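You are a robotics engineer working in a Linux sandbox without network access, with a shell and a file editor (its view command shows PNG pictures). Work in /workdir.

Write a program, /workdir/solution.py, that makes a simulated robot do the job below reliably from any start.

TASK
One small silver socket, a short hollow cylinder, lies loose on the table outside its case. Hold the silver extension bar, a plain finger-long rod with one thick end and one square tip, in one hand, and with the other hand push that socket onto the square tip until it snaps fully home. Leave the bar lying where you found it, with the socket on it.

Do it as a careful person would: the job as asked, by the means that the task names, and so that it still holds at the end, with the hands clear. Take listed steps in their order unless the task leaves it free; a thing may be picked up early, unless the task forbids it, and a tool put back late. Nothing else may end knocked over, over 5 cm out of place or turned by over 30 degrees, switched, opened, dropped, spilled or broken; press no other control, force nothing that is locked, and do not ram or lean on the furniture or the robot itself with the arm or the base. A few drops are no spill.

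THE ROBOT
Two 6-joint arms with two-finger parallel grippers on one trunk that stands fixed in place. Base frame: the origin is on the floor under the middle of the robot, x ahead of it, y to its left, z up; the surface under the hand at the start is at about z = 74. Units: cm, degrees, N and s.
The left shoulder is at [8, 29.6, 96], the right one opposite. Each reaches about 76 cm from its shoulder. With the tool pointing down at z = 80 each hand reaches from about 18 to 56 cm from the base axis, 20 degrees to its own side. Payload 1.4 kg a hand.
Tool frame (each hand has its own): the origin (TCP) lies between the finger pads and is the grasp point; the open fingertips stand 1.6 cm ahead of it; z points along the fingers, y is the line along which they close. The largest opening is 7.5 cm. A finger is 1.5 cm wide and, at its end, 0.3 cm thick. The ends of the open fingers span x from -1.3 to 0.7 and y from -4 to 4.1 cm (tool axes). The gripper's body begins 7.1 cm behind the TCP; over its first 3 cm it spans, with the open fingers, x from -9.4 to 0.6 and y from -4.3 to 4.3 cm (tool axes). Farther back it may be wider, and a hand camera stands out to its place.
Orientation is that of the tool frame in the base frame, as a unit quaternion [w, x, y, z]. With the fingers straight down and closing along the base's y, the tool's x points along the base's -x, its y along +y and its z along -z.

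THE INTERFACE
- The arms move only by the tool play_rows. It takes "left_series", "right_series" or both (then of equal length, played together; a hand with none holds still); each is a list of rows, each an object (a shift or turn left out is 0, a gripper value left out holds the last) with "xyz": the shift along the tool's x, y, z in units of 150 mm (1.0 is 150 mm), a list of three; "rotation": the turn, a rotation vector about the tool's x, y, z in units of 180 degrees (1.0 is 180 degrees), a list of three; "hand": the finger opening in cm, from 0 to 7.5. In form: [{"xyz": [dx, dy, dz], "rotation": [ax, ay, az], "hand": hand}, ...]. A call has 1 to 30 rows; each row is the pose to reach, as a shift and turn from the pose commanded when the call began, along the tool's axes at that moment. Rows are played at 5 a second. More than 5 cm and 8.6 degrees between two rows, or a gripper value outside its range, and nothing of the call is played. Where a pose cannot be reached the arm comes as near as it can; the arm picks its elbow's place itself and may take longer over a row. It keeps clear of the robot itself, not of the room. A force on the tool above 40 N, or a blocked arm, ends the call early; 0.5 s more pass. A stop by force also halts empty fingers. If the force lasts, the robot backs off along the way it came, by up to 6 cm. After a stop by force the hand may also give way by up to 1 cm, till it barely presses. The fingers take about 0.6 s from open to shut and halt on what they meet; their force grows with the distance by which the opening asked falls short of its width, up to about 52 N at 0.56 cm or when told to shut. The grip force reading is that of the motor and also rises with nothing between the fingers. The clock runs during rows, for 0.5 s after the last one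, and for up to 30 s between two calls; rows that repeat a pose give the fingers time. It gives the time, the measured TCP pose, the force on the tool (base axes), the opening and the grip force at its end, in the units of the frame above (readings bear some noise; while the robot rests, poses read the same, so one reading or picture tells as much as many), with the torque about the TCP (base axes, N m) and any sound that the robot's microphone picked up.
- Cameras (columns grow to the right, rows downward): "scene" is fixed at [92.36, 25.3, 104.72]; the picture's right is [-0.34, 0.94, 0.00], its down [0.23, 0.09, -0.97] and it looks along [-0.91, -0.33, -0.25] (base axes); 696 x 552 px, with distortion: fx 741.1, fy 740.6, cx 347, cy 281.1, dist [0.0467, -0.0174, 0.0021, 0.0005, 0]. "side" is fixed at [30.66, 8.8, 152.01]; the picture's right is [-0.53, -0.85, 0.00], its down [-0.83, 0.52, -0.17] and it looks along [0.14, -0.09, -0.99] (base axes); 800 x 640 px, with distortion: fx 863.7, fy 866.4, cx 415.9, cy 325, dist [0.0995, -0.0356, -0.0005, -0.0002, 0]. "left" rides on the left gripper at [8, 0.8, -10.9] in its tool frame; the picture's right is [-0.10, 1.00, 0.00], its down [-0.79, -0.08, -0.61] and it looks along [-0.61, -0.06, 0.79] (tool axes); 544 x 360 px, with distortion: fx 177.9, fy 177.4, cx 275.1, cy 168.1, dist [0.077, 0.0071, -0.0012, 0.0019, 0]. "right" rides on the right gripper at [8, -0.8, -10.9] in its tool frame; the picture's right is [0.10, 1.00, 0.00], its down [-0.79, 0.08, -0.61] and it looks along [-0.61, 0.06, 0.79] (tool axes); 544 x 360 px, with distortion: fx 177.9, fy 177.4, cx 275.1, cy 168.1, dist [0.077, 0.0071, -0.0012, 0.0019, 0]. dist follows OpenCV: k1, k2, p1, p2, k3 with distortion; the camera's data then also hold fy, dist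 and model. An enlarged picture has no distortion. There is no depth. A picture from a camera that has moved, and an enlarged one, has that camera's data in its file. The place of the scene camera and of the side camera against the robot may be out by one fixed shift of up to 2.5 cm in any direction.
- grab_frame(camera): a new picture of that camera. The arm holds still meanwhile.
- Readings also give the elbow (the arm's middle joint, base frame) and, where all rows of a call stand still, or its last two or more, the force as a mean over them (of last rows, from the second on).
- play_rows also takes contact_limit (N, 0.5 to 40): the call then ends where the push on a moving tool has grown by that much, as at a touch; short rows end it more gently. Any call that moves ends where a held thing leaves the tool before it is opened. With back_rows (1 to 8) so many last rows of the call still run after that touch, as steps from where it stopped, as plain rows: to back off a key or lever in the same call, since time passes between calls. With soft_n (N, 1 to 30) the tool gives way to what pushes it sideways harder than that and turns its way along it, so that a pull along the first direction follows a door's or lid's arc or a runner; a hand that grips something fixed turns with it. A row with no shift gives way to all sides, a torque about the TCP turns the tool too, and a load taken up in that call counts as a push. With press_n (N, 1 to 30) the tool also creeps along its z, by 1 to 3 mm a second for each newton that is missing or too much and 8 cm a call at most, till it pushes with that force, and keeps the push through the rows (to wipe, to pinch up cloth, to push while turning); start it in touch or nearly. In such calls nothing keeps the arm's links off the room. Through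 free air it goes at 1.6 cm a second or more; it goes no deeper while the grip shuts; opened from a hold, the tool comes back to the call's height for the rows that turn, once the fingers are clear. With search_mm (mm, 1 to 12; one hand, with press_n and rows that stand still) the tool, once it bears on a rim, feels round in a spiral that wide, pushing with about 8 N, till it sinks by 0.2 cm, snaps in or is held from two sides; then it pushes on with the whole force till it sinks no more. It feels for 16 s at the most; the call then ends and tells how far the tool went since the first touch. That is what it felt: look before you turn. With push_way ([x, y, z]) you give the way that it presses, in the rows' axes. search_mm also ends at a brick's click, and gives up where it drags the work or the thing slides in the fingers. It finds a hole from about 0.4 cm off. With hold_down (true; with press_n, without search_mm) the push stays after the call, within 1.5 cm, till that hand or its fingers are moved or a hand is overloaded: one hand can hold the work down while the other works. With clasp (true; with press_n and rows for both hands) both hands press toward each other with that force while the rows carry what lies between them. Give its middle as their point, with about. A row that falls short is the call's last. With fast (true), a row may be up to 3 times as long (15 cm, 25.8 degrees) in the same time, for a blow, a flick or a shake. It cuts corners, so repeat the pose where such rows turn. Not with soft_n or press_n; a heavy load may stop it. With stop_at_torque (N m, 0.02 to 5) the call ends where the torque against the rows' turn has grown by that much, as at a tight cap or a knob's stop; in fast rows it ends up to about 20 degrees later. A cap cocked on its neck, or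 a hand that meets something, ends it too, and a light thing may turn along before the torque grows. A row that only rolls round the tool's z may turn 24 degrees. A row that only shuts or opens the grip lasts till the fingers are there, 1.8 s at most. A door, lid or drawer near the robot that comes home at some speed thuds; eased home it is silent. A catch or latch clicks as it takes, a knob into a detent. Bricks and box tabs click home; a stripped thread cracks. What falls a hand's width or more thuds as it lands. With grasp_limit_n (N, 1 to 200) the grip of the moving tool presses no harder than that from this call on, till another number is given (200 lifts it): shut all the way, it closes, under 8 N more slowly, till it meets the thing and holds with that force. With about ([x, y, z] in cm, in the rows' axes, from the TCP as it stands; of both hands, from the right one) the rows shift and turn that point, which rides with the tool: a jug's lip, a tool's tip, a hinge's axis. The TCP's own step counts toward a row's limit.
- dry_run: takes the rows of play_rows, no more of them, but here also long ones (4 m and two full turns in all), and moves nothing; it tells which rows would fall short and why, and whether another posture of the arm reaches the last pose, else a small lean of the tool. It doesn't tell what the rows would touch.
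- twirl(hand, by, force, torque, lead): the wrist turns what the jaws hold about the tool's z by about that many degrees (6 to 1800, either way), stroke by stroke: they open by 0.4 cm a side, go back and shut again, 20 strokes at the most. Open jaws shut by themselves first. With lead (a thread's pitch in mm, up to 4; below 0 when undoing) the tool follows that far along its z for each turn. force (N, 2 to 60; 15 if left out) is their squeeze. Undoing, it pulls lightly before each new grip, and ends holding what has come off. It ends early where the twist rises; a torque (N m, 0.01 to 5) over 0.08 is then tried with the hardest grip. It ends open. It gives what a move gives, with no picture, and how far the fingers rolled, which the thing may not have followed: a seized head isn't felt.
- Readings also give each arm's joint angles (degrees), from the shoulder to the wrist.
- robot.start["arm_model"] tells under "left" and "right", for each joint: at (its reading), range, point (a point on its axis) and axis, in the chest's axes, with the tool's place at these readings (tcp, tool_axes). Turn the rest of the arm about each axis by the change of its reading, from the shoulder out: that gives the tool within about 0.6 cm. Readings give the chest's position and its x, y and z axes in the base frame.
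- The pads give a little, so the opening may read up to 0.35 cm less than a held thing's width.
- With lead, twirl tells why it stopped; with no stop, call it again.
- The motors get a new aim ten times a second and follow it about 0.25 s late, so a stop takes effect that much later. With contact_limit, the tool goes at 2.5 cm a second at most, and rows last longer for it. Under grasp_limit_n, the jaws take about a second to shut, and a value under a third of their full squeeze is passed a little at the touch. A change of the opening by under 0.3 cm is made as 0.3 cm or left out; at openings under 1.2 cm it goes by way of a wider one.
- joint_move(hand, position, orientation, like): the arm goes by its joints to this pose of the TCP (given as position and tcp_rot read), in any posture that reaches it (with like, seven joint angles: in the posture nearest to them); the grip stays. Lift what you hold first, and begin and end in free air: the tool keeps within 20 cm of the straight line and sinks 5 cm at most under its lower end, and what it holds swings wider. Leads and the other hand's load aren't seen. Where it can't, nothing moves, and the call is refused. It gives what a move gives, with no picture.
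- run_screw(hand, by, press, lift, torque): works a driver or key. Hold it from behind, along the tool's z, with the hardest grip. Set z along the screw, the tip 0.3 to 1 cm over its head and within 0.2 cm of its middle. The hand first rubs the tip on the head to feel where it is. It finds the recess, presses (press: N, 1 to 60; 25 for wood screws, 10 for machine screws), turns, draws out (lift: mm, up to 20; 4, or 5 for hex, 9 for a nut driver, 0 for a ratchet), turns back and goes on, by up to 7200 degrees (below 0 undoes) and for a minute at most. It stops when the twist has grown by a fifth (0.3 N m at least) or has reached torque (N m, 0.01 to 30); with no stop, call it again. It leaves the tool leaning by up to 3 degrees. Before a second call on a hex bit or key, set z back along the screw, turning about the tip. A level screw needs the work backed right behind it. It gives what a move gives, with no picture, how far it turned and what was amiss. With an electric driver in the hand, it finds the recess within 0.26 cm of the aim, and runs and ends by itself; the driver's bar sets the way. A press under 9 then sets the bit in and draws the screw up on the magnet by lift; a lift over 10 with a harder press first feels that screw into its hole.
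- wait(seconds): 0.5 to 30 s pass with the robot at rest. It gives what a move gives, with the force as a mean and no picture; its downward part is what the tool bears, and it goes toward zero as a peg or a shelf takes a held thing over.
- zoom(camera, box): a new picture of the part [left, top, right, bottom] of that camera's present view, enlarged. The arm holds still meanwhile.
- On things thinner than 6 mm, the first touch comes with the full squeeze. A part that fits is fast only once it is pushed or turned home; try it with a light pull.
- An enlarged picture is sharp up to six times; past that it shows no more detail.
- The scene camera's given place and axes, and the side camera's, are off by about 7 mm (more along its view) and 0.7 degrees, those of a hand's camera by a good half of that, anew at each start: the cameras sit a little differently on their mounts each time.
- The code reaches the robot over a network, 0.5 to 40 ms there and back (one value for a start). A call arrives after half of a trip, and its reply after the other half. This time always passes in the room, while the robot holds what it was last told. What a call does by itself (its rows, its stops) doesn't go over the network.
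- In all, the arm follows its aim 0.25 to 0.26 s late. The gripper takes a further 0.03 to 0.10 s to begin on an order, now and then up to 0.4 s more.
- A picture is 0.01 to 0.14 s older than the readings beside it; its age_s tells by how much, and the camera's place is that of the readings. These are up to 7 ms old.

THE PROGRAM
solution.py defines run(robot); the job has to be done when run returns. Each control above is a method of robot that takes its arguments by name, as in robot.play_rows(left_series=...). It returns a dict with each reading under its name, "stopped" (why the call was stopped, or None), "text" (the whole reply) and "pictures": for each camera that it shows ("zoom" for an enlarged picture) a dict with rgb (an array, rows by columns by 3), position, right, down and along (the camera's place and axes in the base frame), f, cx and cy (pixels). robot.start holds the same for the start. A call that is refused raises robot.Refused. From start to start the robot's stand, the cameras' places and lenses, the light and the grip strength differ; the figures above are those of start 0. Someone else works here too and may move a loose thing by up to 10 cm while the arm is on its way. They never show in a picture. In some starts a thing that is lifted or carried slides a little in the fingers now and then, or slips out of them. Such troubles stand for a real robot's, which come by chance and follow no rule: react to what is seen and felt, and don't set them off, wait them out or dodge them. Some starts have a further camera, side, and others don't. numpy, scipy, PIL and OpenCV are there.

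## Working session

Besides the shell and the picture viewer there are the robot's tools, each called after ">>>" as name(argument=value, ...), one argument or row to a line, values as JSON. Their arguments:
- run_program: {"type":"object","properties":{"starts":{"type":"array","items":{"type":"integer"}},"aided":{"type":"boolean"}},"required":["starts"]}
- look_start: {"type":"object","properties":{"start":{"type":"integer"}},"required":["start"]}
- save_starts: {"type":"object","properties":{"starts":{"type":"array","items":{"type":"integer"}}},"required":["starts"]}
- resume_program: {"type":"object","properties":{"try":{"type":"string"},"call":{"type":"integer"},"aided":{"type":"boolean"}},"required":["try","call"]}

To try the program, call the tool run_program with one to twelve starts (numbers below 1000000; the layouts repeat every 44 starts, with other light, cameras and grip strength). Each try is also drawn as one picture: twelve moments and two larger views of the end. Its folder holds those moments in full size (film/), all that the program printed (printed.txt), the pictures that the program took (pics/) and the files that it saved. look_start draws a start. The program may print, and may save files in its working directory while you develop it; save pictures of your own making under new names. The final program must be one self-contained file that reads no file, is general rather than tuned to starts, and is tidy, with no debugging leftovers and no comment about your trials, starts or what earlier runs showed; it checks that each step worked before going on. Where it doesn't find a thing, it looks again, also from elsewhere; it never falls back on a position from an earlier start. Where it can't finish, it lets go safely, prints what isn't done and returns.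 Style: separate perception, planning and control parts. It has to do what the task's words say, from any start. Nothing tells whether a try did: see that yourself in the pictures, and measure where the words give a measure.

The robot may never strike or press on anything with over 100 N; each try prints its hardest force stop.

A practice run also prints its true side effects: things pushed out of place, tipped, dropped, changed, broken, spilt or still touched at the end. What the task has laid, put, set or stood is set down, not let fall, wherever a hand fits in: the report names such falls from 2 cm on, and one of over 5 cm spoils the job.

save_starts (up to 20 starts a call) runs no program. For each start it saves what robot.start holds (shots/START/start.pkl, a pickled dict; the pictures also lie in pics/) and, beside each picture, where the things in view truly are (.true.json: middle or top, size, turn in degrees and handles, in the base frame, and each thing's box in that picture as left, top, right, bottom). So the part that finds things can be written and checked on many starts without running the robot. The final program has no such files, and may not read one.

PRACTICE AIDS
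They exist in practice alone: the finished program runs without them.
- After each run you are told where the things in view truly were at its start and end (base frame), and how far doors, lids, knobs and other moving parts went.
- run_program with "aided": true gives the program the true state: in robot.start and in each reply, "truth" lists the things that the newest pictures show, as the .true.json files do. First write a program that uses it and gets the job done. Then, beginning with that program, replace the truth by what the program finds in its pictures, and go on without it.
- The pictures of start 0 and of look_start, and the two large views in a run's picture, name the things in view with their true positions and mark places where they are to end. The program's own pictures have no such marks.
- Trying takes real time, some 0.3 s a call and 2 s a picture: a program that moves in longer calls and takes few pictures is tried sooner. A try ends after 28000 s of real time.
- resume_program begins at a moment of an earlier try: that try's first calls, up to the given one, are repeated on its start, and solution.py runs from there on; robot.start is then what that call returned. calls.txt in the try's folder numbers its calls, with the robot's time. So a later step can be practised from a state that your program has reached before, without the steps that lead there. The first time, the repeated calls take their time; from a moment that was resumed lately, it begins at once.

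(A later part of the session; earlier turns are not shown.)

>>> run_program(
  starts=[124,125,126,127,128,129,130,131,132,133,134,135],
)

```text
start 124: the program ran to its end; ended at 189 s after 123 calls; force stops 0; side effects: none; picture: runs/047_start124/film.png
truly, at the start (base frame, cm): extension bar middle [48.0, 1.2, 74.7], turned 0.0 degrees; multimeter dial middle [58.6, 31.0, 77.9], turned to -60.0 degrees (shut -60.0, open 60.0); 10 mm socket middle [44.7, -5.0, 74.8], turned -90.0 degrees; multimeter middle [60.0, 31.0, 75.7], turned -90.0 degrees; 2.1 mm hex key middle [54.8, -19.6, 74.4], turned -170.0 degrees; 2.2 mm hex key middle [56.6, -17.0, 75.7], turned -74.0 degrees; 3 mm hex key middle [56.7, -15.9, 75.7], turned -74.0 degrees; 2.5 mm hex key middle [56.7, -16.5, 75.7], turned -74.0 degrees; 2 mm hex key middle [56.7, -17.2, 75.7], turned -74.0 degrees; 1.5 mm hex key middle [56.8, -17.6, 75.7], turned -74.0 degrees; 1.3 mm hex key middle [56.8, -17.9, 75.7], turned -74.0 degrees; 4 mm hex key middle [55.8, -19.0, 74.2], turned 8.0 degrees; wall switch toggle middle [47.3, -36.4, 75.6], turned to -26.0 degrees (shut -26.0, open 26.0); hex key holder middle [58.0, -15.3, 74.9], turned -74.0 degrees; 4.5 mm hex key middle [57.7, -16.6, 75.2], turned -74.0 degrees; 5 mm hex key middle [57.8, -15.9, 75.2], turned -74.0 degrees
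truly, at the end (base frame, cm): extension bar middle [48.9, 1.0, 74.8], turned 0.0 degrees; wall switch toggle middle [47.3, -36.4, 75.6], turned to -26.0 degrees (shut -26.0, open 26.0); wall switch middle [48.7, -37.1, 75.6], turned -98.0 degrees; red test probe middle [49.1, -38.8, 77.3], turned 155.0 degrees; red test lead middle [52.0, -38.7, 76.5]; black test lead middle [51.4, -38.3, 74.7]; 2.1 mm hex key middle [54.8, -19.6, 74.4], turned -170.0 degrees; spare lead with a bare end middle [55.6, -36.9, 76.7]; multimeter dial middle [58.6, 31.0, 77.9], turned to -60.0 degrees (shut -60.0, open 60.0); 4 mm hex key middle [55.8, -19.0, 74.2], turned 8.0 degrees; red lead plug middle [50.6, -42.2, 74.4], turned 146.0 degrees; 1.3 mm hex key middle [56.8, -17.9, 75.7], turned -74.0 degrees; 1.5 mm hex key middle [56.8, -17.6, 75.7], turned -74.0 degrees; 2 mm hex key middle [56.7, -17.2, 75.7], turned -74.0 degrees; 2.2 mm hex key middle [56.6, -17.0, 75.7], turned -74.0 degrees; 2.5 mm hex key middle [56.7, -16.5, 75.7], turned -74.0 degrees
truly, parts that move: multimeter dial turns from -60 (shut) to 60 (open) degrees: -60 at the start, -60 to -60 on the way, -60 at the end; wall switch toggle turns from -26 (shut) to 26 (open) degrees: -26 at the start, -26 to -26 on the way, -26 at the end
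The socket is on the bar, and the bar lies where it was found.

start 125: the program ran to its end; ended at 266 s after 182 calls; force stops 0; side effects: none; picture: runs/047_start125/film.png
truly, at the start (base frame, cm): extension bar middle [53.0, 6.2, 74.7], turned 0.0 degrees; 10 mm socket middle [49.7, 0.0, 74.8], turned -90.0 degrees; 2.1 mm hex key middle [59.8, -14.6, 74.4], turned -170.0 degrees; wall switch toggle middle [52.3, -31.4, 75.6], turned to -26.0 degrees (shut -26.0, open 26.0); 2.2 mm hex key middle [61.6, -12.0, 75.7], turned -74.0 degrees; 2 mm hex key middle [61.7, -12.2, 75.7], turned -74.0 degrees; 2.5 mm hex key middle [61.7, -11.5, 75.7], turned -74.0 degrees; 3 mm hex key middle [61.7, -10.9, 75.7], turned -74.0 degrees; 1.5 mm hex key middle [61.8, -12.6, 75.7], turned -74.0 degrees; 1.3 mm hex key middle [61.8, -12.9, 75.7], turned -74.0 degrees; 4 mm hex key middle [60.8, -14.0, 74.2], turned 8.0 degrees; wall switch middle [53.7, -32.1, 75.6], turned -98.0 degrees; multimeter dial middle [63.6, 36.0, 77.9], turned to -60.0 degrees (shut -60.0, open 60.0); hex key holder middle [63.0, -10.3, 74.9], turned -74.0 degrees; red test probe middle [54.1, -33.8, 77.3], turned 155.0 degrees; 4.5 mm hex key middle [62.7, -11.6, 75.2], turned -74.0 degrees
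truly, at the end (base frame, cm): extension bar middle [53.3, 6.3, 74.8], turned 175.0 degrees; wall switch toggle middle [52.3, -31.4, 75.6], turned to -26.0 degrees (shut -26.0, open 26.0); red test probe middle [54.1, -33.8, 77.3], turned 155.0 degrees; wall switch middle [53.7, -32.1, 75.6], turned -98.0 degrees; red test lead middle [57.0, -33.7, 76.5]; black test lead middle [56.4, -33.3, 74.7]; red lead plug middle [55.6, -37.2, 74.4], turned 146.0 degrees; spare lead with a bare end middle [60.6, -31.9, 76.7]; 2.1 mm hex key middle [59.8, -14.6, 74.4], turned -170.0 degrees; black lead plug middle [61.9, -31.1, 74.4], turned 80.0 degrees; multimeter dial middle [63.6, 36.0, 77.9], turned to -60.0 degrees (shut -60.0, open 60.0); 4 mm hex key middle [60.8, -14.0, 74.2], turned 8.0 degrees; 10 mm socket middle [53.2, 2.4, 74.8], turned -1.0 degrees; 1.3 mm hex key middle [61.8, -12.9, 75.7], turned -74.0 degrees; black test probe middle [64.6, -30.2, 74.7], turned 71.0 degrees; 1.5 mm hex key middle [61.8, -12.6, 75.7], turned -74.0 degrees
truly, parts that move: wall switch toggle turns from -26 (shut) to 26 (open) degrees: -26 at the start, -26 to -26 on the way, -26 at the end; multimeter dial turns from -60 (shut) to 60 (open) degrees: -60 at the start, -60 to -60 on the way, -60 at the end; socket case lid turns from 0 (shut) to 165 (open) degrees: -0 at the start, -0 to -0 on the way, -0 at the end
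Setback: stopped in row 3 (left hand): the held thing left the tool
The socket is on the bar, and the bar lies where it was found.

start 126: the program ran to its end; ended at 241 s after 166 calls; force stops 0; side effects: none; picture: runs/047_start126/film.png
truly, at the start (base frame, cm): extension bar middle [53.0, -3.8, 74.7], turned 0.0 degrees; 10 mm socket middle [49.7, -10.0, 74.8], turned -90.0 degrees; 2.1 mm hex key middle [59.8, -24.6, 74.4], turned -170.0 degrees; 3 mm hex key middle [61.7, -20.9, 75.7], turned -74.0 degrees; 2.5 mm hex key middle [61.7, -21.5, 75.7], turned -74.0 degrees; 2.2 mm hex key middle [61.6, -22.0, 75.7], turned -74.0 degrees; 2 mm hex key middle [61.7, -22.2, 75.7], turned -74.0 degrees; 1.5 mm hex key middle [61.8, -22.6, 75.7], turned -74.0 degrees; 1.3 mm hex key middle [61.8, -22.9, 75.7], turned -74.0 degrees; 4 mm hex key middle [60.8, -24.0, 74.2], turned 8.0 degrees; hex key holder middle [63.0, -20.3, 74.9], turned -74.0 degrees; 4.5 mm hex key middle [62.7, -21.6, 75.2], turned -74.0 degrees; 5 mm hex key middle [62.8, -20.9, 75.2], turned -74.0 degrees; 6 mm hex key middle [62.8, -20.0, 75.2], turned -74.0 degrees; 3.5 mm hex key middle [62.8, -22.8, 75.2], turned -74.0 degrees; wall switch middle [53.7, -42.1, 75.6], turned -98.0 degrees
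truly, at the end (base frame, cm): extension bar middle [53.5, -4.3, 74.8], turned -3.0 degrees; wall switch middle [53.7, -42.1, 75.6], turned -98.0 degrees; 2.1 mm hex key middle [59.8, -24.6, 74.4], turned -170.0 degrees; 10 mm socket middle [53.3, -8.2, 74.8], turned -4.0 degrees; 4 mm hex key middle [60.8, -24.0, 74.2], turned 8.0 degrees; 1.3 mm hex key middle [61.8, -22.9, 75.7], turned -74.0 degrees; 2 mm hex key middle [61.7, -22.2, 75.7], turned -74.0 degrees; 1.5 mm hex key middle [61.8, -22.6, 75.7], turned -74.0 degrees; 2.2 mm hex key middle [61.6, -22.0, 75.7], turned -74.0 degrees; 2.5 mm hex key middle [61.7, -21.5, 75.7], turned -74.0 degrees; multimeter dial middle [63.6, 26.0, 77.9], turned to -60.0 degrees (shut -60.0, open 60.0); red test lead middle [57.0, -43.7, 76.5]; 3 mm hex key middle [61.7, -20.9, 75.7], turned -74.0 degrees; black test lead middle [56.4, -43.3, 74.7]; hex key holder middle [63.0, -20.3, 74.9], turned -74.0 degrees; 3.5 mm hex key middle [62.8, -22.8, 75.2], turned -74.0 degrees
truly, parts that move: wall switch toggle turns from -26 (shut) to 26 (open) degrees: -26 at the start, -26 to -26 on the way, -26 at the end; multimeter dial turns from -60 (shut) to 60 (open) degrees: -60 at the start, -60 to -60 on the way, -60 at the end; socket case lid turns from 0 (shut) to 165 (open) degrees: -0 at the start, -0 to -0 on the way, -0 at the end
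Setback: stopped in row 4 (left hand): the held thing left the tool
The socket is on the bar, and the bar lies where it was found.

start 127: the program ran to its end; ended at 194 s after 133 calls; force stops 0; side effects: none; picture: runs/047_start127/film.png
truly, at the start (base frame, cm): extension bar middle [53.0, 1.2, 74.7], turned 0.0 degrees; 10 mm socket middle [49.7, -5.0, 74.8], turned -90.0 degrees; multimeter dial middle [63.6, 31.0, 77.9], turned to -60.0 degrees (shut -60.0, open 60.0); multimeter middle [65.0, 31.0, 75.7], turned -90.0 degrees; 2.1 mm hex key middle [59.8, -19.6, 74.4], turned -170.0 degrees; nine-volt battery middle [65.0, 45.0, 76.4], turned -76.0 degrees; 3 mm hex key middle [61.7, -15.9, 75.7], turned -74.0 degrees; 2.5 mm hex key middle [61.7, -16.5, 75.7], turned -74.0 degrees; 6 mm hex key middle [62.8, -15.0, 75.2], turned -74.0 degrees; 2.2 mm hex key middle [61.6, -17.0, 75.7], turned -74.0 degrees; 2 mm hex key middle [61.7, -17.2, 75.7], turned -74.0 degrees; 1.5 mm hex key middle [61.8, -17.6, 75.7], turned -74.0 degrees; 1.3 mm hex key middle [61.8, -17.9, 75.7], turned -74.0 degrees; 5 mm hex key middle [62.8, -15.9, 75.2], turned -74.0 degrees
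truly, at the end (base frame, cm): extension bar middle [53.2, 1.1, 74.8], turned -1.0 degrees; wall switch toggle middle [52.3, -36.4, 75.6], turned to -26.0 degrees (shut -26.0, open 26.0); wall switch middle [53.7, -37.1, 75.6], turned -98.0 degrees; red test probe middle [54.1, -38.8, 77.3], turned 155.0 degrees; red test lead middle [57.0, -38.7, 76.5]; black test lead middle [56.4, -38.3, 74.7]; 2.1 mm hex key middle [59.8, -19.6, 74.4], turned -170.0 degrees; red lead plug middle [55.6, -42.2, 74.4], turned 146.0 degrees; spare lead with a bare end middle [60.6, -36.9, 76.7]; multimeter dial middle [63.6, 31.0, 77.9], turned to -60.0 degrees (shut -60.0, open 60.0); 4 mm hex key middle [60.8, -19.0, 74.2], turned 8.0 degrees; 1.3 mm hex key middle [61.8, -17.9, 75.7], turned -74.0 degrees; 1.5 mm hex key middle [61.8, -17.6, 75.7], turned -74.0 degrees; 2 mm hex key middle [61.7, -17.2, 75.7], turned -74.0 degrees; 2.2 mm hex key middle [61.6, -17.0, 75.7], turned -74.0 degrees; 2.5 mm hex key middle [61.7, -16.5, 75.7], turned -74.0 degrees
truly, parts that move: multimeter dial turns from -60 (shut) to 60 (open) degrees: -60 at the start, -60 to -60 on the way, -60 at the end; wall switch toggle turns from -26 (shut) to 26 (open) degrees: -26 at the start, -26 to -26 on the way, -26 at the end; socket case lid turns from 0 (shut) to 165 (open) degrees: -0 at the start, -0 to -0 on the way, -0 at the end
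The socket is on the bar, and the bar lies where it was found.

start 128: the program ran to its end; ended at 183 s after 124 calls; force stops 0; side effects: none; picture: runs/047_start128/film.png
truly, at the start (base frame, cm): extension bar middle [53.0, -3.8, 74.7], turned 0.0 degrees; 10 mm socket middle [49.7, -10.0, 74.8], turned -90.0 degrees; multimeter dial middle [63.6, 26.0, 77.9], turned to -60.0 degrees (shut -60.0, open 60.0); multimeter middle [65.0, 26.0, 75.7], turned -90.0 degrees; 2.1 mm hex key middle [59.8, -24.6, 74.4], turned -170.0 degrees; 2.2 mm hex key middle [61.6, -22.0, 75.7], turned -74.0 degrees; 3 mm hex key middle [61.7, -20.9, 75.7], turned -74.0 degrees; 2.5 mm hex key middle [61.7, -21.5, 75.7], turned -74.0 degrees; 2 mm hex key middle [61.7, -22.2, 75.7], turned -74.0 degrees; 1.5 mm hex key middle [61.8, -22.6, 75.7], turned -74.0 degrees; 1.3 mm hex key middle [61.8, -22.9, 75.7], turned -74.0 degrees; 4 mm hex key middle [60.8, -24.0, 74.2], turned 8.0 degrees; hex key holder middle [63.0, -20.3, 74.9], turned -74.0 degrees; wall switch toggle middle [52.3, -41.4, 75.6], turned to -26.0 degrees (shut -26.0, open 26.0); 4.5 mm hex key middle [62.7, -21.6, 75.2], turned -74.0 degrees; 5 mm hex key middle [62.8, -20.9, 75.2], turned -74.0 degrees
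truly, at the end (base frame, cm): extension bar middle [53.3, -3.8, 74.8], turned -1.0 degrees; wall switch toggle middle [52.3, -41.4, 75.6], turned to -26.0 degrees (shut -26.0, open 26.0); wall switch middle [53.7, -42.1, 75.6], turned -98.0 degrees; 2.1 mm hex key middle [59.8, -24.6, 74.4], turned -170.0 degrees; red test probe middle [54.1, -43.8, 77.3], turned 155.0 degrees; 10 mm socket middle [53.2, -7.7, 74.8], turned -1.0 degrees; multimeter dial middle [63.6, 26.0, 77.9], turned to -60.0 degrees (shut -60.0, open 60.0); 4 mm hex key middle [60.8, -24.0, 74.2], turned 8.0 degrees; 1.3 mm hex key middle [61.8, -22.9, 75.7], turned -74.0 degrees; 2 mm hex key middle [61.7, -22.2, 75.7], turned -74.0 degrees; 1.5 mm hex key middle [61.8, -22.6, 75.7], turned -74.0 degrees; 2.2 mm hex key middle [61.6, -22.0, 75.7], turned -74.0 degrees; 2.5 mm hex key middle [61.7, -21.5, 75.7], turned -74.0 degrees; red test lead middle [57.0, -43.7, 76.5]; 3 mm hex key middle [61.7, -20.9, 75.7], turned -74.0 degrees; black test lead middle [56.4, -43.3, 74.7]
truly, parts that move: multimeter dial turns from -60 (shut) to 60 (open) degrees: -60 at the start, -60 to -60 on the way, -60 at the end; wall switch toggle turns from -26 (shut) to 26 (open) degrees: -26 at the start, -26 to -26 on the way, -26 at the end; socket case lid turns from 0 (shut) to 165 (open) degrees: -0 at the start, -0 to -0 on the way, -0 at the end
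The socket is on the bar, and the bar lies where it was found.

start 129: the program ran to its end; ended at 207 s after 143 calls; force stops 0; side effects: none; picture: runs/047_start129/film.png
truly, at the start (base frame, cm): extension bar middle [53.0, 1.2, 74.7], turned 0.0 degrees; 10 mm socket middle [49.7, -5.0, 74.8], turned -90.0 degrees; 2.1 mm hex key middle [59.8, -19.6, 74.4], turned -170.0 degrees; 2.2 mm hex key middle [61.6, -17.0, 75.7], turned -74.0 degrees; 3 mm hex key middle [61.7, -15.9, 75.7], turned -74.0 degrees; 2 mm hex key middle [61.7, -17.2, 75.7], turned -74.0 degrees; 2.5 mm hex key middle [61.7, -16.5, 75.7], turned -74.0 degrees; 1.5 mm hex key middle [61.8, -17.6, 75.7], turned -74.0 degrees; 1.3 mm hex key middle [61.8, -17.9, 75.7], turned -74.0 degrees; 4 mm hex key middle [60.8, -19.0, 74.2], turned 8.0 degrees; hex key holder middle [63.0, -15.3, 74.9], turned -74.0 degrees; wall switch middle [53.7, -37.1, 75.6], turned -98.0 degrees; 4.5 mm hex key middle [62.7, -16.6, 75.2], turned -74.0 degrees; 5 mm hex key middle [62.8, -15.9, 75.2], turned -74.0 degrees; 3.5 mm hex key middle [62.8, -17.8, 75.2], turned -74.0 degrees; 6 mm hex key middle [62.8, -15.0, 75.2], turned -74.0 degrees
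truly, at the end (base frame, cm): extension bar middle [52.9, 1.2, 74.8], turned -3.0 degrees; wall switch toggle middle [52.3, -36.4, 75.6], turned to -26.0 degrees (shut -26.0, open 26.0); wall switch middle [53.7, -37.1, 75.6], turned -98.0 degrees; red test probe middle [54.1, -38.8, 77.3], turned 155.0 degrees; red test lead middle [57.0, -38.7, 76.5]; black test lead middle [56.4, -38.3, 74.7]; 2.1 mm hex key middle [59.8, -19.6, 74.4], turned -170.0 degrees; spare lead with a bare end middle [60.6, -36.9, 76.7]; multimeter dial middle [63.6, 31.0, 77.9], turned to -60.0 degrees (shut -60.0, open 60.0); 4 mm hex key middle [60.8, -19.0, 74.2], turned 8.0 degrees; 1.3 mm hex key middle [61.8, -17.9, 75.7], turned -74.0 degrees; 1.5 mm hex key middle [61.8, -17.6, 75.7], turned -74.0 degrees; 2 mm hex key middle [61.7, -17.2, 75.7], turned -74.0 degrees; 2.2 mm hex key middle [61.6, -17.0, 75.7], turned -74.0 degrees; 2.5 mm hex key middle [61.7, -16.5, 75.7], turned -74.0 degrees; 10 mm socket middle [52.7, -2.7, 74.8], turned -20.0 degrees
truly, parts that move: wall switch toggle turns from -26 (shut) to 26 (open) degrees: -26 at the start, -26 to -26 on the way, -26 at the end; multimeter dial turns from -60 (shut) to 60 (open) degrees: -60 at the start, -60 to -60 on the way, -60 at the end; socket case lid turns from 0 (shut) to 165 (open) degrees: -0 at the start, -0 to -0 on the way, -0 at the end
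The socket is on the bar, and the bar lies where it was found.

start 130: the program ran to its end; ended at 246 s after 192 calls; force stops 0; side effects: none; picture: runs/047_start130/film.png
truly, at the start (base frame, cm): extension bar middle [53.0, -3.8, 74.7], turned 0.0 degrees; 10 mm socket middle [49.7, -10.0, 74.8], turned -90.0 degrees; 3 mm hex key middle [61.7, -20.9, 75.7], turned -74.0 degrees; 2.5 mm hex key middle [61.7, -21.5, 75.7], turned -74.0 degrees; 2.2 mm hex key middle [61.6, -22.0, 75.7], turned -74.0 degrees; 4 mm hex key middle [60.8, -24.0, 74.2], turned 8.0 degrees; hex key holder middle [63.0, -20.3, 74.9], turned -74.0 degrees; 4.5 mm hex key middle [62.7, -21.6, 75.2], turned -74.0 degrees; 6 mm hex key middle [62.8, -20.0, 75.2], turned -74.0 degrees; 5 mm hex key middle [62.8, -20.9, 75.2], turned -74.0 degrees; wall switch middle [53.7, -42.1, 75.6], turned -98.0 degrees; red test probe middle [54.1, -43.8, 77.3], turned 155.0 degrees; red test lead middle [57.0, -43.7, 76.5]; black test lead middle [56.4, -43.3, 74.7]; spare lead with a bare end middle [60.6, -41.9, 76.7]; multimeter dial middle [63.6, 26.0, 77.9], turned to -60.0 degrees (shut -60.0, open 60.0)
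truly, at the end (base frame, cm): extension bar middle [53.1, -3.8, 74.8], turned 0.0 degrees; wall switch toggle middle [52.3, -41.4, 75.6], turned to -26.0 degrees (shut -26.0, open 26.0); wall switch middle [53.7, -42.1, 75.6], turned -98.0 degrees; 2.1 mm hex key middle [59.8, -24.6, 74.4], turned -170.0 degrees; red test probe middle [54.1, -43.8, 77.3], turned 155.0 degrees; 10 mm socket middle [53.1, -7.7, 74.8], turned -1.0 degrees; 4 mm hex key middle [60.8, -24.0, 74.2], turned 8.0 degrees; 1.3 mm hex key middle [61.8, -22.9, 75.7], turned -74.0 degrees; 2 mm hex key middle [61.7, -22.2, 75.7], turned -74.0 degrees; 1.5 mm hex key middle [61.8, -22.6, 75.7], turned -74.0 degrees; 2.2 mm hex key middle [61.6, -22.0, 75.7], turned -74.0 degrees; red test lead middle [57.0, -43.7, 76.5]; multimeter dial middle [63.6, 26.0, 77.9], turned to -60.0 degrees (shut -60.0, open 60.0); 2.5 mm hex key middle [61.7, -21.5, 75.7], turned -74.0 degrees; black test lead middle [56.4, -43.3, 74.7]; 3 mm hex key middle [61.7, -20.9, 75.7], turned -74.0 degrees
truly, parts that move: multimeter dial turns from -60 (shut) to 60 (open) degrees: -60 at the start, -60 to -60 on the way, -60 at the end; socket case lid turns from 0 (shut) to 165 (open) degrees: -0 at the start, -0 to -0 on the way, -0 at the end; wall switch toggle turns from -26 (shut) to 26 (open) degrees: -26 at the start, -26 to -26 on the way, -26 at the end
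Setback: the tip did not find the hole
Setback: the tip did not find the hole
The socket is on the bar, and the bar lies where it was found.

start 131: the program ran to its end; ended at 190 s after 126 calls; force stops 0; side effects: none; picture: runs/047_start131/film.png
truly, at the start (base frame, cm): extension bar middle [53.0, 1.2, 74.7], turned 0.0 degrees; 10 mm socket middle [49.7, -5.0, 74.8], turned -90.0 degrees; 2.1 mm hex key middle [59.8, -19.6, 74.4], turned -170.0 degrees; wall switch toggle middle [52.3, -36.4, 75.6], turned to -26.0 degrees (shut -26.0, open 26.0); 2.2 mm hex key middle [61.6, -17.0, 75.7], turned -74.0 degrees; 2 mm hex key middle [61.7, -17.2, 75.7], turned -74.0 degrees; 1.5 mm hex key middle [61.8, -17.6, 75.7], turned -74.0 degrees; 2.5 mm hex key middle [61.7, -16.5, 75.7], turned -74.0 degrees; 1.3 mm hex key middle [61.8, -17.9, 75.7], turned -74.0 degrees; 3 mm hex key middle [61.7, -15.9, 75.7], turned -74.0 degrees; 4 mm hex key middle [60.8, -19.0, 74.2], turned 8.0 degrees; wall switch middle [53.7, -37.1, 75.6], turned -98.0 degrees; hex key holder middle [63.0, -15.3, 74.9], turned -74.0 degrees; 4.5 mm hex key middle [62.7, -16.6, 75.2], turned -74.0 degrees; 3.5 mm hex key middle [62.8, -17.8, 75.2], turned -74.0 degrees; 5 mm hex key middle [62.8, -15.9, 75.2], turned -74.0 degrees
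truly, at the end (base frame, cm): extension bar middle [53.7, 0.9, 74.8], turned -1.0 degrees; wall switch toggle middle [52.3, -36.4, 75.6], turned to -26.0 degrees (shut -26.0, open 26.0); wall switch middle [53.7, -37.1, 75.6], turned -98.0 degrees; red test probe middle [54.1, -38.8, 77.3], turned 155.0 degrees; red test lead middle [57.0, -38.7, 76.5]; black test lead middle [56.4, -38.3, 74.7]; 2.1 mm hex key middle [59.8, -19.6, 74.4], turned -170.0 degrees; spare lead with a bare end middle [60.6, -36.9, 76.7]; 4 mm hex key middle [60.8, -19.0, 74.2], turned 8.0 degrees; multimeter dial middle [63.6, 31.0, 77.9], turned to -60.0 degrees (shut -60.0, open 60.0); 1.3 mm hex key middle [61.8, -17.9, 75.7], turned -74.0 degrees; 1.5 mm hex key middle [61.8, -17.6, 75.7], turned -74.0 degrees; 2 mm hex key middle [61.7, -17.2, 75.7], turned -74.0 degrees; 2.2 mm hex key middle [61.6, -17.0, 75.7], turned -74.0 degrees; 2.5 mm hex key middle [61.7, -16.5, 75.7], turned -74.0 degrees; 3 mm hex key middle [61.7, -15.9, 75.7], turned -74.0 degrees
truly, parts that move: wall switch toggle turns from -26 (shut) to 26 (open) degrees: -26 at the start, -26 to -26 on the way, -26 at the end; multimeter dial turns from -60 (shut) to 60 (open) degrees: -60 at the start, -60 to -60 on the way, -60 at the end; socket case lid turns from 0 (shut) to 165 (open) degrees: -0 at the start, -0 to -0 on the way, -0 at the end
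The socket is on the bar, and the bar lies where it was found.

start 132: the program ran to its end; ended at 249 s after 173 calls; force stops 0; side effects: none; picture: runs/047_start132/film.png
truly, at the start (base frame, cm): extension bar middle [48.0, 1.2, 74.7], turned 0.0 degrees; 10 mm socket middle [44.7, -5.0, 74.8], turned -90.0 degrees; multimeter dial middle [58.6, 31.0, 77.9], turned to -60.0 degrees (shut -60.0, open 60.0); multimeter middle [60.0, 31.0, 75.7], turned -90.0 degrees; 2.1 mm hex key middle [54.8, -19.6, 74.4], turned -170.0 degrees; 2.2 mm hex key middle [56.6, -17.0, 75.7], turned -74.0 degrees; 3 mm hex key middle [56.7, -15.9, 75.7], turned -74.0 degrees; 2.5 mm hex key middle [56.7, -16.5, 75.7], turned -74.0 degrees; 2 mm hex key middle [56.7, -17.2, 75.7], turned -74.0 degrees; 1.5 mm hex key middle [56.8, -17.6, 75.7], turned -74.0 degrees; 1.3 mm hex key middle [56.8, -17.9, 75.7], turned -74.0 degrees; 4 mm hex key middle [55.8, -19.0, 74.2], turned 8.0 degrees; hex key holder middle [58.0, -15.3, 74.9], turned -74.0 degrees; 4.5 mm hex key middle [57.7, -16.6, 75.2], turned -74.0 degrees; 5 mm hex key middle [57.8, -15.9, 75.2], turned -74.0 degrees; wall switch toggle middle [47.3, -36.4, 75.6], turned to -26.0 degrees (shut -26.0, open 26.0)
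truly, at the end (base frame, cm): extension bar middle [48.4, 1.0, 74.8], turned 0.0 degrees; wall switch toggle middle [47.3, -36.4, 75.6], turned to -26.0 degrees (shut -26.0, open 26.0); wall switch middle [48.7, -37.1, 75.6], turned -98.0 degrees; red test probe middle [49.1, -38.8, 77.3], turned 155.0 degrees; red test lead middle [52.0, -38.7, 76.5]; black test lead middle [51.4, -38.3, 74.7]; 2.1 mm hex key middle [54.8, -19.6, 74.4], turned -170.0 degrees; spare lead with a bare end middle [55.6, -36.9, 76.7]; 4 mm hex key middle [55.8, -19.0, 74.2], turned 8.0 degrees; multimeter dial middle [58.6, 31.0, 77.9], turned to -60.0 degrees (shut -60.0, open 60.0); 1.3 mm hex key middle [56.8, -17.9, 75.7], turned -74.0 degrees; 1.5 mm hex key middle [56.8, -17.6, 75.7], turned -74.0 degrees; 2 mm hex key middle [56.7, -17.2, 75.7], turned -74.0 degrees; 2.2 mm hex key middle [56.6, -17.0, 75.7], turned -74.0 degrees; 2.5 mm hex key middle [56.7, -16.5, 75.7], turned -74.0 degrees; 3 mm hex key middle [56.7, -15.9, 75.7], turned -74.0 degrees
truly, parts that move: multimeter dial turns from -60 (shut) to 60 (open) degrees: -60 at the start, -60 to -60 on the way, -60 at the end; wall switch toggle turns from -26 (shut) to 26 (open) degrees: -26 at the start, -26 to -26 on the way, -26 at the end
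Setback: stopped in row 7 (left hand): the held thing left the tool
The socket is on the bar, and the bar lies where it was found.

start 133: the program ran to its end; ended at 260 s after 178 calls; force stops 0; side effects: none; picture: runs/047_start133/film.png
truly, at the start (base frame, cm): extension bar middle [53.0, 6.2, 74.7], turned 0.0 degrees; 10 mm socket middle [49.7, 0.0, 74.8], turned -90.0 degrees; 2.1 mm hex key middle [59.8, -14.6, 74.4], turned -170.0 degrees; 2 mm hex key middle [61.7, -12.2, 75.7], turned -74.0 degrees; 2.2 mm hex key middle [61.6, -12.0, 75.7], turned -74.0 degrees; 1.5 mm hex key middle [61.8, -12.6, 75.7], turned -74.0 degrees; 1.3 mm hex key middle [61.8, -12.9, 75.7], turned -74.0 degrees; 2.5 mm hex key middle [61.7, -11.5, 75.7], turned -74.0 degrees; 3 mm hex key middle [61.7, -10.9, 75.7], turned -74.0 degrees; 4 mm hex key middle [60.8, -14.0, 74.2], turned 8.0 degrees; wall switch middle [53.7, -32.1, 75.6], turned -98.0 degrees; red test probe middle [54.1, -33.8, 77.3], turned 155.0 degrees; hex key holder middle [63.0, -10.3, 74.9], turned -74.0 degrees; 3.5 mm hex key middle [62.8, -12.8, 75.2], turned -74.0 degrees; 4.5 mm hex key middle [62.7, -11.6, 75.2], turned -74.0 degrees; 5 mm hex key middle [62.8, -10.9, 75.2], turned -74.0 degrees
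truly, at the end (base frame, cm): extension bar middle [53.1, 6.1, 74.8], turned -2.0 degrees; wall switch toggle middle [52.3, -31.4, 75.6], turned to -26.0 degrees (shut -26.0, open 26.0); red test probe middle [54.1, -33.8, 77.3], turned 155.0 degrees; wall switch middle [53.7, -32.1, 75.6], turned -98.0 degrees; red test lead middle [57.0, -33.7, 76.5]; black test lead middle [56.4, -33.3, 74.7]; red lead plug middle [55.6, -37.2, 74.4], turned 146.0 degrees; spare lead with a bare end middle [60.6, -31.9, 76.7]; 2.1 mm hex key middle [59.8, -14.6, 74.4], turned -170.0 degrees; black lead plug middle [61.9, -31.1, 74.4], turned 80.0 degrees; multimeter dial middle [63.6, 36.0, 77.9], turned to -60.0 degrees (shut -60.0, open 60.0); 10 mm socket middle [53.0, 2.2, 74.8], turned -2.0 degrees; 4 mm hex key middle [60.8, -14.0, 74.2], turned 8.0 degrees; 1.3 mm hex key middle [61.8, -12.9, 75.7], turned -74.0 degrees; black test probe middle [64.6, -30.2, 74.7], turned 71.0 degrees; 1.5 mm hex key middle [61.8, -12.6, 75.7], turned -74.0 degrees
truly, parts that move: wall switch toggle turns from -26 (shut) to 26 (open) degrees: -26 at the start, -26 to -26 on the way, -26 at the end; multimeter dial turns from -60 (shut) to 60 (open) degrees: -60 at the start, -60 to -60 on the way, -60 at the end; socket case lid turns from 0 (shut) to 165 (open) degrees: -0 at the start, -0 to -0 on the way, -0 at the end
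Setback: stopped in row 7 (left hand): the held thing left the tool
The socket is on the bar, and the bar lies where it was found.

start 134: the program ran to its end; ended at 212 s after 150 calls; force stops 0; side effects: none; picture: runs/047_start134/film.png
truly, at the start (base frame, cm): extension bar middle [53.0, -3.8, 74.7], turned 0.0 degrees; 10 mm socket middle [49.7, -10.0, 74.8], turned -90.0 degrees; 2.1 mm hex key middle [59.8, -24.6, 74.4], turned -170.0 degrees; 3 mm hex key middle [61.7, -20.9, 75.7], turned -74.0 degrees; 2.5 mm hex key middle [61.7, -21.5, 75.7], turned -74.0 degrees; 2.2 mm hex key middle [61.6, -22.0, 75.7], turned -74.0 degrees; 2 mm hex key middle [61.7, -22.2, 75.7], turned -74.0 degrees; 1.5 mm hex key middle [61.8, -22.6, 75.7], turned -74.0 degrees; 1.3 mm hex key middle [61.8, -22.9, 75.7], turned -74.0 degrees; hex key holder middle [63.0, -20.3, 74.9], turned -74.0 degrees; 4 mm hex key middle [60.8, -24.0, 74.2], turned 8.0 degrees; 6 mm hex key middle [62.8, -20.0, 75.2], turned -74.0 degrees; 5 mm hex key middle [62.8, -20.9, 75.2], turned -74.0 degrees; 4.5 mm hex key middle [62.7, -21.6, 75.2], turned -74.0 degrees; multimeter dial middle [63.6, 26.0, 77.9], turned to -60.0 degrees (shut -60.0, open 60.0); 3.5 mm hex key middle [62.8, -22.8, 75.2], turned -74.0 degrees
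truly, at the end (base frame, cm): extension bar middle [53.6, -4.1, 74.8], turned 1.0 degrees; wall switch toggle middle [52.3, -41.4, 75.6], turned to -26.0 degrees (shut -26.0, open 26.0); wall switch middle [53.7, -42.1, 75.6], turned -98.0 degrees; 2.1 mm hex key middle [59.8, -24.6, 74.4], turned -170.0 degrees; red test probe middle [54.1, -43.8, 77.3], turned 155.0 degrees; 10 mm socket middle [53.7, -8.0, 74.8], turned 3.0 degrees; 4 mm hex key middle [60.8, -24.0, 74.2], turned 8.0 degrees; 1.3 mm hex key middle [61.8, -22.9, 75.7], turned -74.0 degrees; 2 mm hex key middle [61.7, -22.2, 75.7], turned -74.0 degrees; 1.5 mm hex key middle [61.8, -22.6, 75.7], turned -74.0 degrees; 2.2 mm hex key middle [61.6, -22.0, 75.7], turned -74.0 degrees; multimeter dial middle [63.6, 26.0, 77.9], turned to -60.0 degrees (shut -60.0, open 60.0); 2.5 mm hex key middle [61.7, -21.5, 75.7], turned -74.0 degrees; red test lead middle [57.0, -43.7, 76.5]; 3 mm hex key middle [61.7, -20.9, 75.7], turned -74.0 degrees; black test lead middle [56.4, -43.3, 74.7]
truly, parts that move: multimeter dial turns from -60 (shut) to 60 (open) degrees: -60 at the start, -60 to -60 on the way, -60 at the end; wall switch toggle turns from -26 (shut) to 26 (open) degrees: -26 at the start, -26 to -26 on the way, -26 at the end; socket case lid turns from 0 (shut) to 165 (open) degrees: -0 at the start, -0 to -0 on the way, -0 at the end
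The socket is on the bar, and the bar lies where it was found.

start 135: the program ran to its end; ended at 204 s after 135 calls; force stops 0; side effects: none; picture: runs/047_start135/film.png
truly, at the start (base frame, cm): extension bar middle [53.0, 1.2, 74.7], turned 0.0 degrees; 10 mm socket middle [49.7, -5.0, 74.8], turned -90.0 degrees; multimeter dial middle [63.6, 31.0, 77.9], turned to -60.0 degrees (shut -60.0, open 60.0); multimeter middle [65.0, 31.0, 75.7], turned -90.0 degrees; nine-volt battery middle [65.0, 45.0, 76.4], turned -76.0 degrees; 3 mm hex key middle [61.7, -15.9, 75.7], turned -74.0 degrees; 6 mm hex key middle [62.8, -15.0, 75.2], turned -74.0 degrees; 2.5 mm hex key middle [61.7, -16.5, 75.7], turned -74.0 degrees; 10 A cartridge fuse middle [78.0, 22.0, 74.5], turned -68.0 degrees; 5 mm hex key middle [62.8, -15.9, 75.2], turned -74.0 degrees; 2.2 mm hex key middle [61.6, -17.0, 75.7], turned -74.0 degrees; hex key holder middle [63.0, -15.3, 74.9], turned -74.0 degrees; 2 mm hex key middle [61.7, -17.2, 75.7], turned -74.0 degrees; 2.1 mm hex key middle [59.8, -19.6, 74.4], turned -170.0 degrees; 4.5 mm hex key middle [62.7, -16.6, 75.2], turned -74.0 degrees; 1.5 mm hex key middle [61.8, -17.6, 75.7], turned -74.0 degrees
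truly, at the end (base frame, cm): extension bar middle [53.8, 1.1, 74.8], turned 0.0 degrees; wall switch toggle middle [52.3, -36.4, 75.6], turned to -26.0 degrees (shut -26.0, open 26.0); wall switch middle [53.7, -37.1, 75.6], turned -98.0 degrees; red test probe middle [54.1, -38.8, 77.3], turned 155.0 degrees; red test lead middle [57.0, -38.7, 76.5]; black test lead middle [56.4, -38.3, 74.7]; 2.1 mm hex key middle [59.8, -19.6, 74.4], turned -170.0 degrees; spare lead with a bare end middle [60.6, -36.9, 76.7]; multimeter dial middle [63.6, 31.0, 77.9], turned to -60.0 degrees (shut -60.0, open 60.0); 4 mm hex key middle [60.8, -19.0, 74.2], turned 8.0 degrees; 1.3 mm hex key middle [61.8, -17.9, 75.7], turned -74.0 degrees; 1.5 mm hex key middle [61.8, -17.6, 75.7], turned -74.0 degrees; 2 mm hex key middle [61.7, -17.2, 75.7], turned -74.0 degrees; 2.2 mm hex key middle [61.6, -17.0, 75.7], turned -74.0 degrees; 2.5 mm hex key middle [61.7, -16.5, 75.7], turned -74.0 degrees; 3 mm hex key middle [61.7, -15.9, 75.7], turned -74.0 degrees
truly, parts that move: multimeter dial turns from -60 (shut) to 60 (open) degrees: -60 at the start, -60 to -60 on the way, -60 at the end; wall switch toggle turns from -26 (shut) to 26 (open) degrees: -26 at the start, -26 to -26 on the way, -26 at the end; socket case lid turns from 0 (shut) to 165 (open) degrees: -0 at the start, -0 to -0 on the way, -0 at the end
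The socket is on the bar, and the bar lies where it was found.
```

```bash
cd /workdir && for s in 124 125 126 127 128 129 130 131 132 133 134 135; do echo "== $s $(grep -c 'heard: snap' runs/047_start$s/log.txt) snap; $(tail -1 runs/047_start$s/log.txt)"; grep -E "^#|^take |^meet|^put_back|^lay" runs/047_start$s/log.txt | grep -v "heard: snap" | cut -c1-60 | tr '\n' '|' ; echo; done; sed -n '/^meet/,$p' runs/047_start130/log.txt | grep -E "look|press|RIM|PRINT|meet|held|snap" | cut -c1-170
```

```text
== 124 1 snap; end 123 189.2 cpu 38
take #1 t=3.8 left|take #42 t=58.0 right|meet #71 t=88.8 |put_back #106 t=155.7 |lay_down #108 t=161.7 left|
== 125 1 snap; end 182 266.3 cpu 72
take #1 t=3.8 left|take #38 t=56.5 right|meet #81 t=100.4 |#113 t=156.8 stopped in row 3 (left hand): the held thing le|put_back #115 t=160.3 |take #117 t=165.7 left|lay_down #165 t=240.8 left|
== 126 1 snap; end 166 240.8 cpu 60
take #1 t=3.8 left|#40 t=54.5 stopped in row 4 (left hand): the held thing left|take #40 t=54.5 left|take #81 t=114.4 right|meet #115 t=149.3 |put_back #146 t=205.6 |lay_down #148 t=210.8 left|
== 127 1 snap; end 133 194.1 cpu 36
take #1 t=3.8 left|take #43 t=59.3 right|meet #75 t=93.9 |put_back #115 t=160.1 |lay_down #117 t=166.3 left|
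== 128 1 snap; end 124 183.5 cpu 35
take #1 t=3.8 left|take #43 t=59.7 right|meet #75 t=94.1 |put_back #102 t=146.8 |lay_down #104 t=153.0 left|
== 129 1 snap; end 143 207.2 cpu 35
take #1 t=3.8 left|take #44 t=59.1 right|meet #82 t=98.3 |put_back #121 t=171.3 |lay_down #123 t=177.4 left|
== 130 1 snap; end 192 245.8 cpu 43
take #1 t=3.8 left|take #36 t=53.3 right|meet #76 t=94.9 |meet #101 t=128.5 |meet #128 t=153.9 |put_back #170 t=211.5 |lay_down #172 t=216.8 left|
== 131 1 snap; end 126 189.6 cpu 37
take #1 t=3.8 left|take #42 t=60.0 right|meet #73 t=93.2 |put_back #105 t=151.7 |lay_down #107 t=158.0 left|
== 132 1 snap; end 173 248.7 cpu 54
take #1 t=3.8 left|#40 t=53.7 stopped in row 7 (left hand): the held thing left|take #40 t=53.7 left|take #78 t=107.8 right|meet #119 t=149.6 |put_back #156 t=219.0 |lay_down #158 t=223.9 left|
== 133 1 snap; end 178 259.6 cpu 59
take #1 t=3.8 left|#35 t=51.3 stopped in row 7 (left hand): the held thing left|take #35 t=51.3 left|take #74 t=109.5 right|meet #118 t=155.1 |put_back #157 t=227.0 |lay_down #159 t=232.5 left|
== 134 1 snap; end 150 211.6 cpu 35
take #1 t=3.8 left|take #52 t=67.1 right|meet #90 t=107.1 |put_back #127 t=174.9 |lay_down #129 t=180.5 left|
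== 135 1 snap; end 135 203.6 cpu 39
take #1 t=3.8 left|take #41 t=60.8 right|meet #76 t=97.8 |put_back #116 t=170.7 |lay_down #118 t=176.4 left|
meet #76 t=94.9 
 look #83 [-7.97  4.95  5.59] [-0.4  0.5 -0.8] -> [-9.5   4.52  6.09] [-0.7 -9.  -5.5]
 look #88 [-0.07  0.1   4.21] [-0.1 -0.6  0. ] -> [-0.21  0.67  3.29] [-0.2  2.  -0.3]
 look #94 [-0.11 -0.01  1.41] [-0.2  0.   0.3] -> [-0.22 -0.04  1.39] [-0.2  0.2  0.4]
  pressing from [-0.22 -0.04  1.39] [-0.2  0.2  0.4]
  press #95 F [0.  0.  2.5] trim [ 0.22  0.04 -1.39] -> [ 0.24  0.63 -0.12] [-7.2  8.9 -1. ]
  press #96 F [0.  0.  2.5] trim [ 0.29 -0.22 -1.39] -> [ 0.14  0.32 -0.12] [-7.4  8.8 -0.7]
RIM -0.12
  press #97 F [1.2 1.2 2.5] trim [ 0.29 -0.22 -1.39] -> [-0.53 -0.34 -0.31] [-7.1  9.  -1.4]
  press #98 F [0. 0. 0.] trim [ 0.29 -0.22 -1.39] -> [-0.2  -0.19  1.67] [-1.5  1.2  0.6]
PRINT #98 Setback: the tip did not find the hole
SIGHT 100 bar held tool 5.4 score 0.50 dz 3.06 from 3.25 pitch -7.5
  held left [ 0.39 -0.03  0.17] [ 0.   5.5 -0.9] roll 150 5
SIGHT 101 soc held tool 5.8 score 0.69 dz 4.05 from 4.05 pitch -2.6
  held right [-0.2  -0.03  0.15] [ 0.   0.7 -0.5] roll -1 0
meet #101 t=128.5 
 look #108 [-8.18  4.88  5.63] [-0.9  0.3 -1.4] -> [-9.63  4.19  6.11] [-0.8 -8.8 -5.7]
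 look #118 [-0.29 -0.16  4.12] [-0.2 -0.2 -0.5] -> [-0.44  0.45  3.19] [ 0.5 -0.1 -0.8]
 look #122 [-0.03  0.1   1.54] [-0.7 -0.4  0.8] -> [-0.28  0.05  1.62] [-0.2  1.1  1.3]
  pressing from [-0.28  0.05  1.62] [-0.2  1.1  1.3]
  press #123 F [0.  0.  2.5] trim [ 0.28 -0.05 -1.62] -> [ 0.35  0.51 -0.09] [-7.3  8.8 -0.6]
RIM -0.09
  press #124 F [1.2 1.2 2.5] trim [ 0.28 -0.05 -1.62] -> [-0.6  -0.22 -0.26] [-6.6  8.8 -1.6]
  press #125 F [0. 0. 0.] trim [ 0.28 -0.05 -1.62] -> [-0.36  0.22  1.69] [-1.1  1.2 -0.3]
PRINT #125 Setback: the tip did not find the hole
SIGHT 127 bar held tool 5.4 score 0.56 dz 3.10 from 3.30 pitch -5.7
  held left [0.3  0.   0.17] [ 0.  10.5 -0.3] roll 149 5
SIGHT 128 soc held tool 6.6 score 0.67 dz 4.92 from 4.93 pitch -4.8
  held right [-0.22 -0.02  0.18] [ 0.   0.6 -0.5] roll -1 0
meet #128 t=153.9 
 look #135 [-8.01  4.92  5.7 ] [-0.8  0.4 -0.7] -> [-9.41  4.18  6.54] [-0.9 -8.2 -4.6]
 look #140 [0.1  0.23 4.19] [ 0.  -0.5 -0.1] -> [-0.23  0.73  4.3 ] [2.1 0.2 0.7]
 look #158 [-0.1   0.02  1.59] [-0.9 -0.8  1.4] -> [-0.34 -0.06  0.85] [-0.4 -0.2  1.4]
  pressing from [-0.34 -0.06  0.85] [-0.4 -0.2  1.4]
  press #159 F [0.  0.  2.5] trim [ 0.34  0.06 -0.85] -> [-0.07  0.2   0.22] [-7.7  9.1 -0.5]
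  press #160 F [0.  0.  2.5] trim [ 0.67  0.16 -0.85] -> [0.27 0.47 0.17] [-7.4  9.1 -0.7]
RIM 0.17
  press #161 F [1.2 1.2 2.5] trim [ 0.67  0.16 -0.85] -> [-0.35 -0.17  0.01] [-7.5  9.4 -0.8]
  press #162 F [0.  0.  2.5] trim [ 0.67  0.16 -0.85] -> [-0.32 -0.03 -0.26] [ 0.3  0.9 -0.2]
press_home #162 t=190.4 
#163 t=196.9 None ['heard: snap']
  press #163 F [0.  0.  2.5] trim [ 0.67  0.16 -0.85] -> [-0.09  0.04 -0.94] [ 3.1 -0.6  0.7]
  press #164 F [ 0.  0. -4.] trim [ 0.67  0.16 -0.85] -> [-0.13  0.01  0.  ] [ 1.1 -0.6  0.6]
  press #165 F [0.  0.  2.5] trim [ 0.67  0.16 -0.85] -> [-0.04  0.09 -0.93] [ 2.9 -0.3  0.5]
  press #166 F [0. 0. 0.] trim [ 0.67  0.16 -0.85] -> [-0.05  0.08 -0.58] [ 2.  -0.4  0.7]
SIGHT 170 bar held tool 5.5 score 0.50 dz 3.53 from 3.51 pitch -0.6
  held left [ 0.28 -0.01  0.21] [ 0.  10.2 -0.5] roll 149 5
PRINT #192 The socket is on the bar, and the bar lies where it was found.
```

View /workdir/runs/047_start132/film.png

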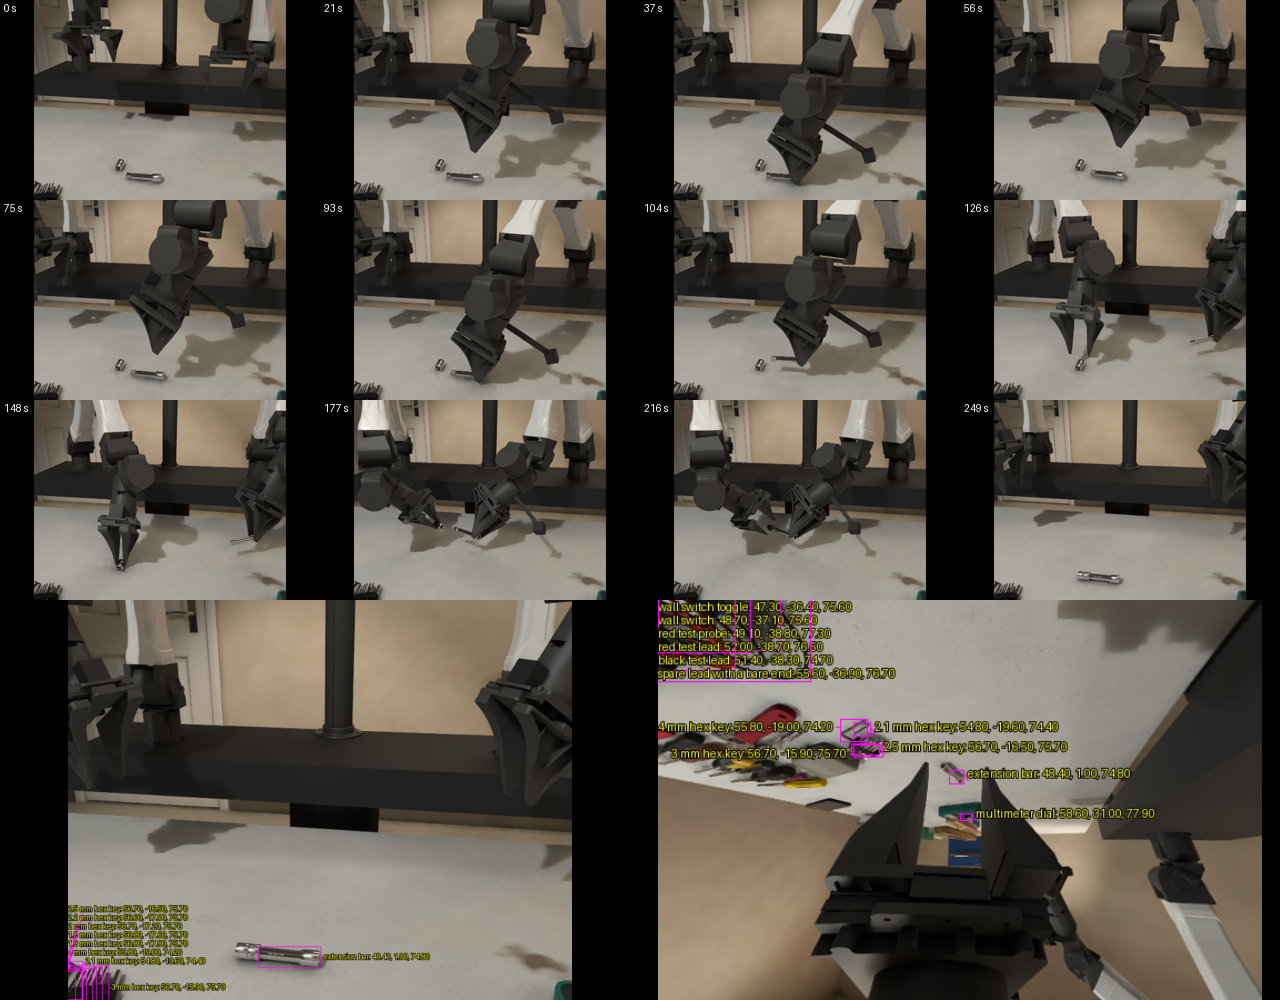

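```bash
cd /workdir && for d in runs/0{28,29,31,32,34,35,36,38,42,43,46,47}_*; do f=$d/log.txt; [ -f $f ] || continue; l=$(grep -c "^#.*(left hand): the held thing left" $f); r=$(grep -c "^#.*(right hand): the held thing left" $f); n=$(grep -c "not in the fingers" $f); [ "$l$r$n" != 000 ] && echo "$d L$l R$r N$n"; done; ls -d runs/0{28,29,31,32,34,35,36,38,42,43,46,47}_* | wc -l; grep -l "right hand): the held thing left" runs/*/log.txt runs/*/printed.txt 2>/dev/null
```

```text
runs/028_start11 L1 R0 N0
runs/028_start13 L1 R0 N0
runs/029_start13 L0 R0 N2
runs/031_start26 L2 R0 N0
runs/031_start30 L1 R0 N0
runs/031_start33 L1 R0 N0
runs/031_start34 L1 R0 N0
runs/032_start36 L1 R0 N0
runs/032_start37 L0 R1 N0
runs/032_start38 L1 R0 N0
runs/032_start39 L5 R0 N0
runs/032_start43 L1 R0 N0
runs/036_start13 L1 R0 N0
runs/036_start38 L3 R0 N0
runs/038_start38 L1 R0 N0
runs/038_start43 L1 R0 N0
runs/042_start112 L1 R0 N0
runs/042_start119 L1 R0 N0
runs/046_start46 L1 R0 N0
runs/046_start9 L1 R0 N0
runs/047_start125 L1 R0 N0
runs/047_start126 L1 R0 N0
runs/047_start132 L1 R0 N0
runs/047_start133 L1 R0 N0
112
runs/032_start37/log.txt
runs/033_start7/log.txt
runs/032_start37/printed.txt
runs/033_start7/printed.txt
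```

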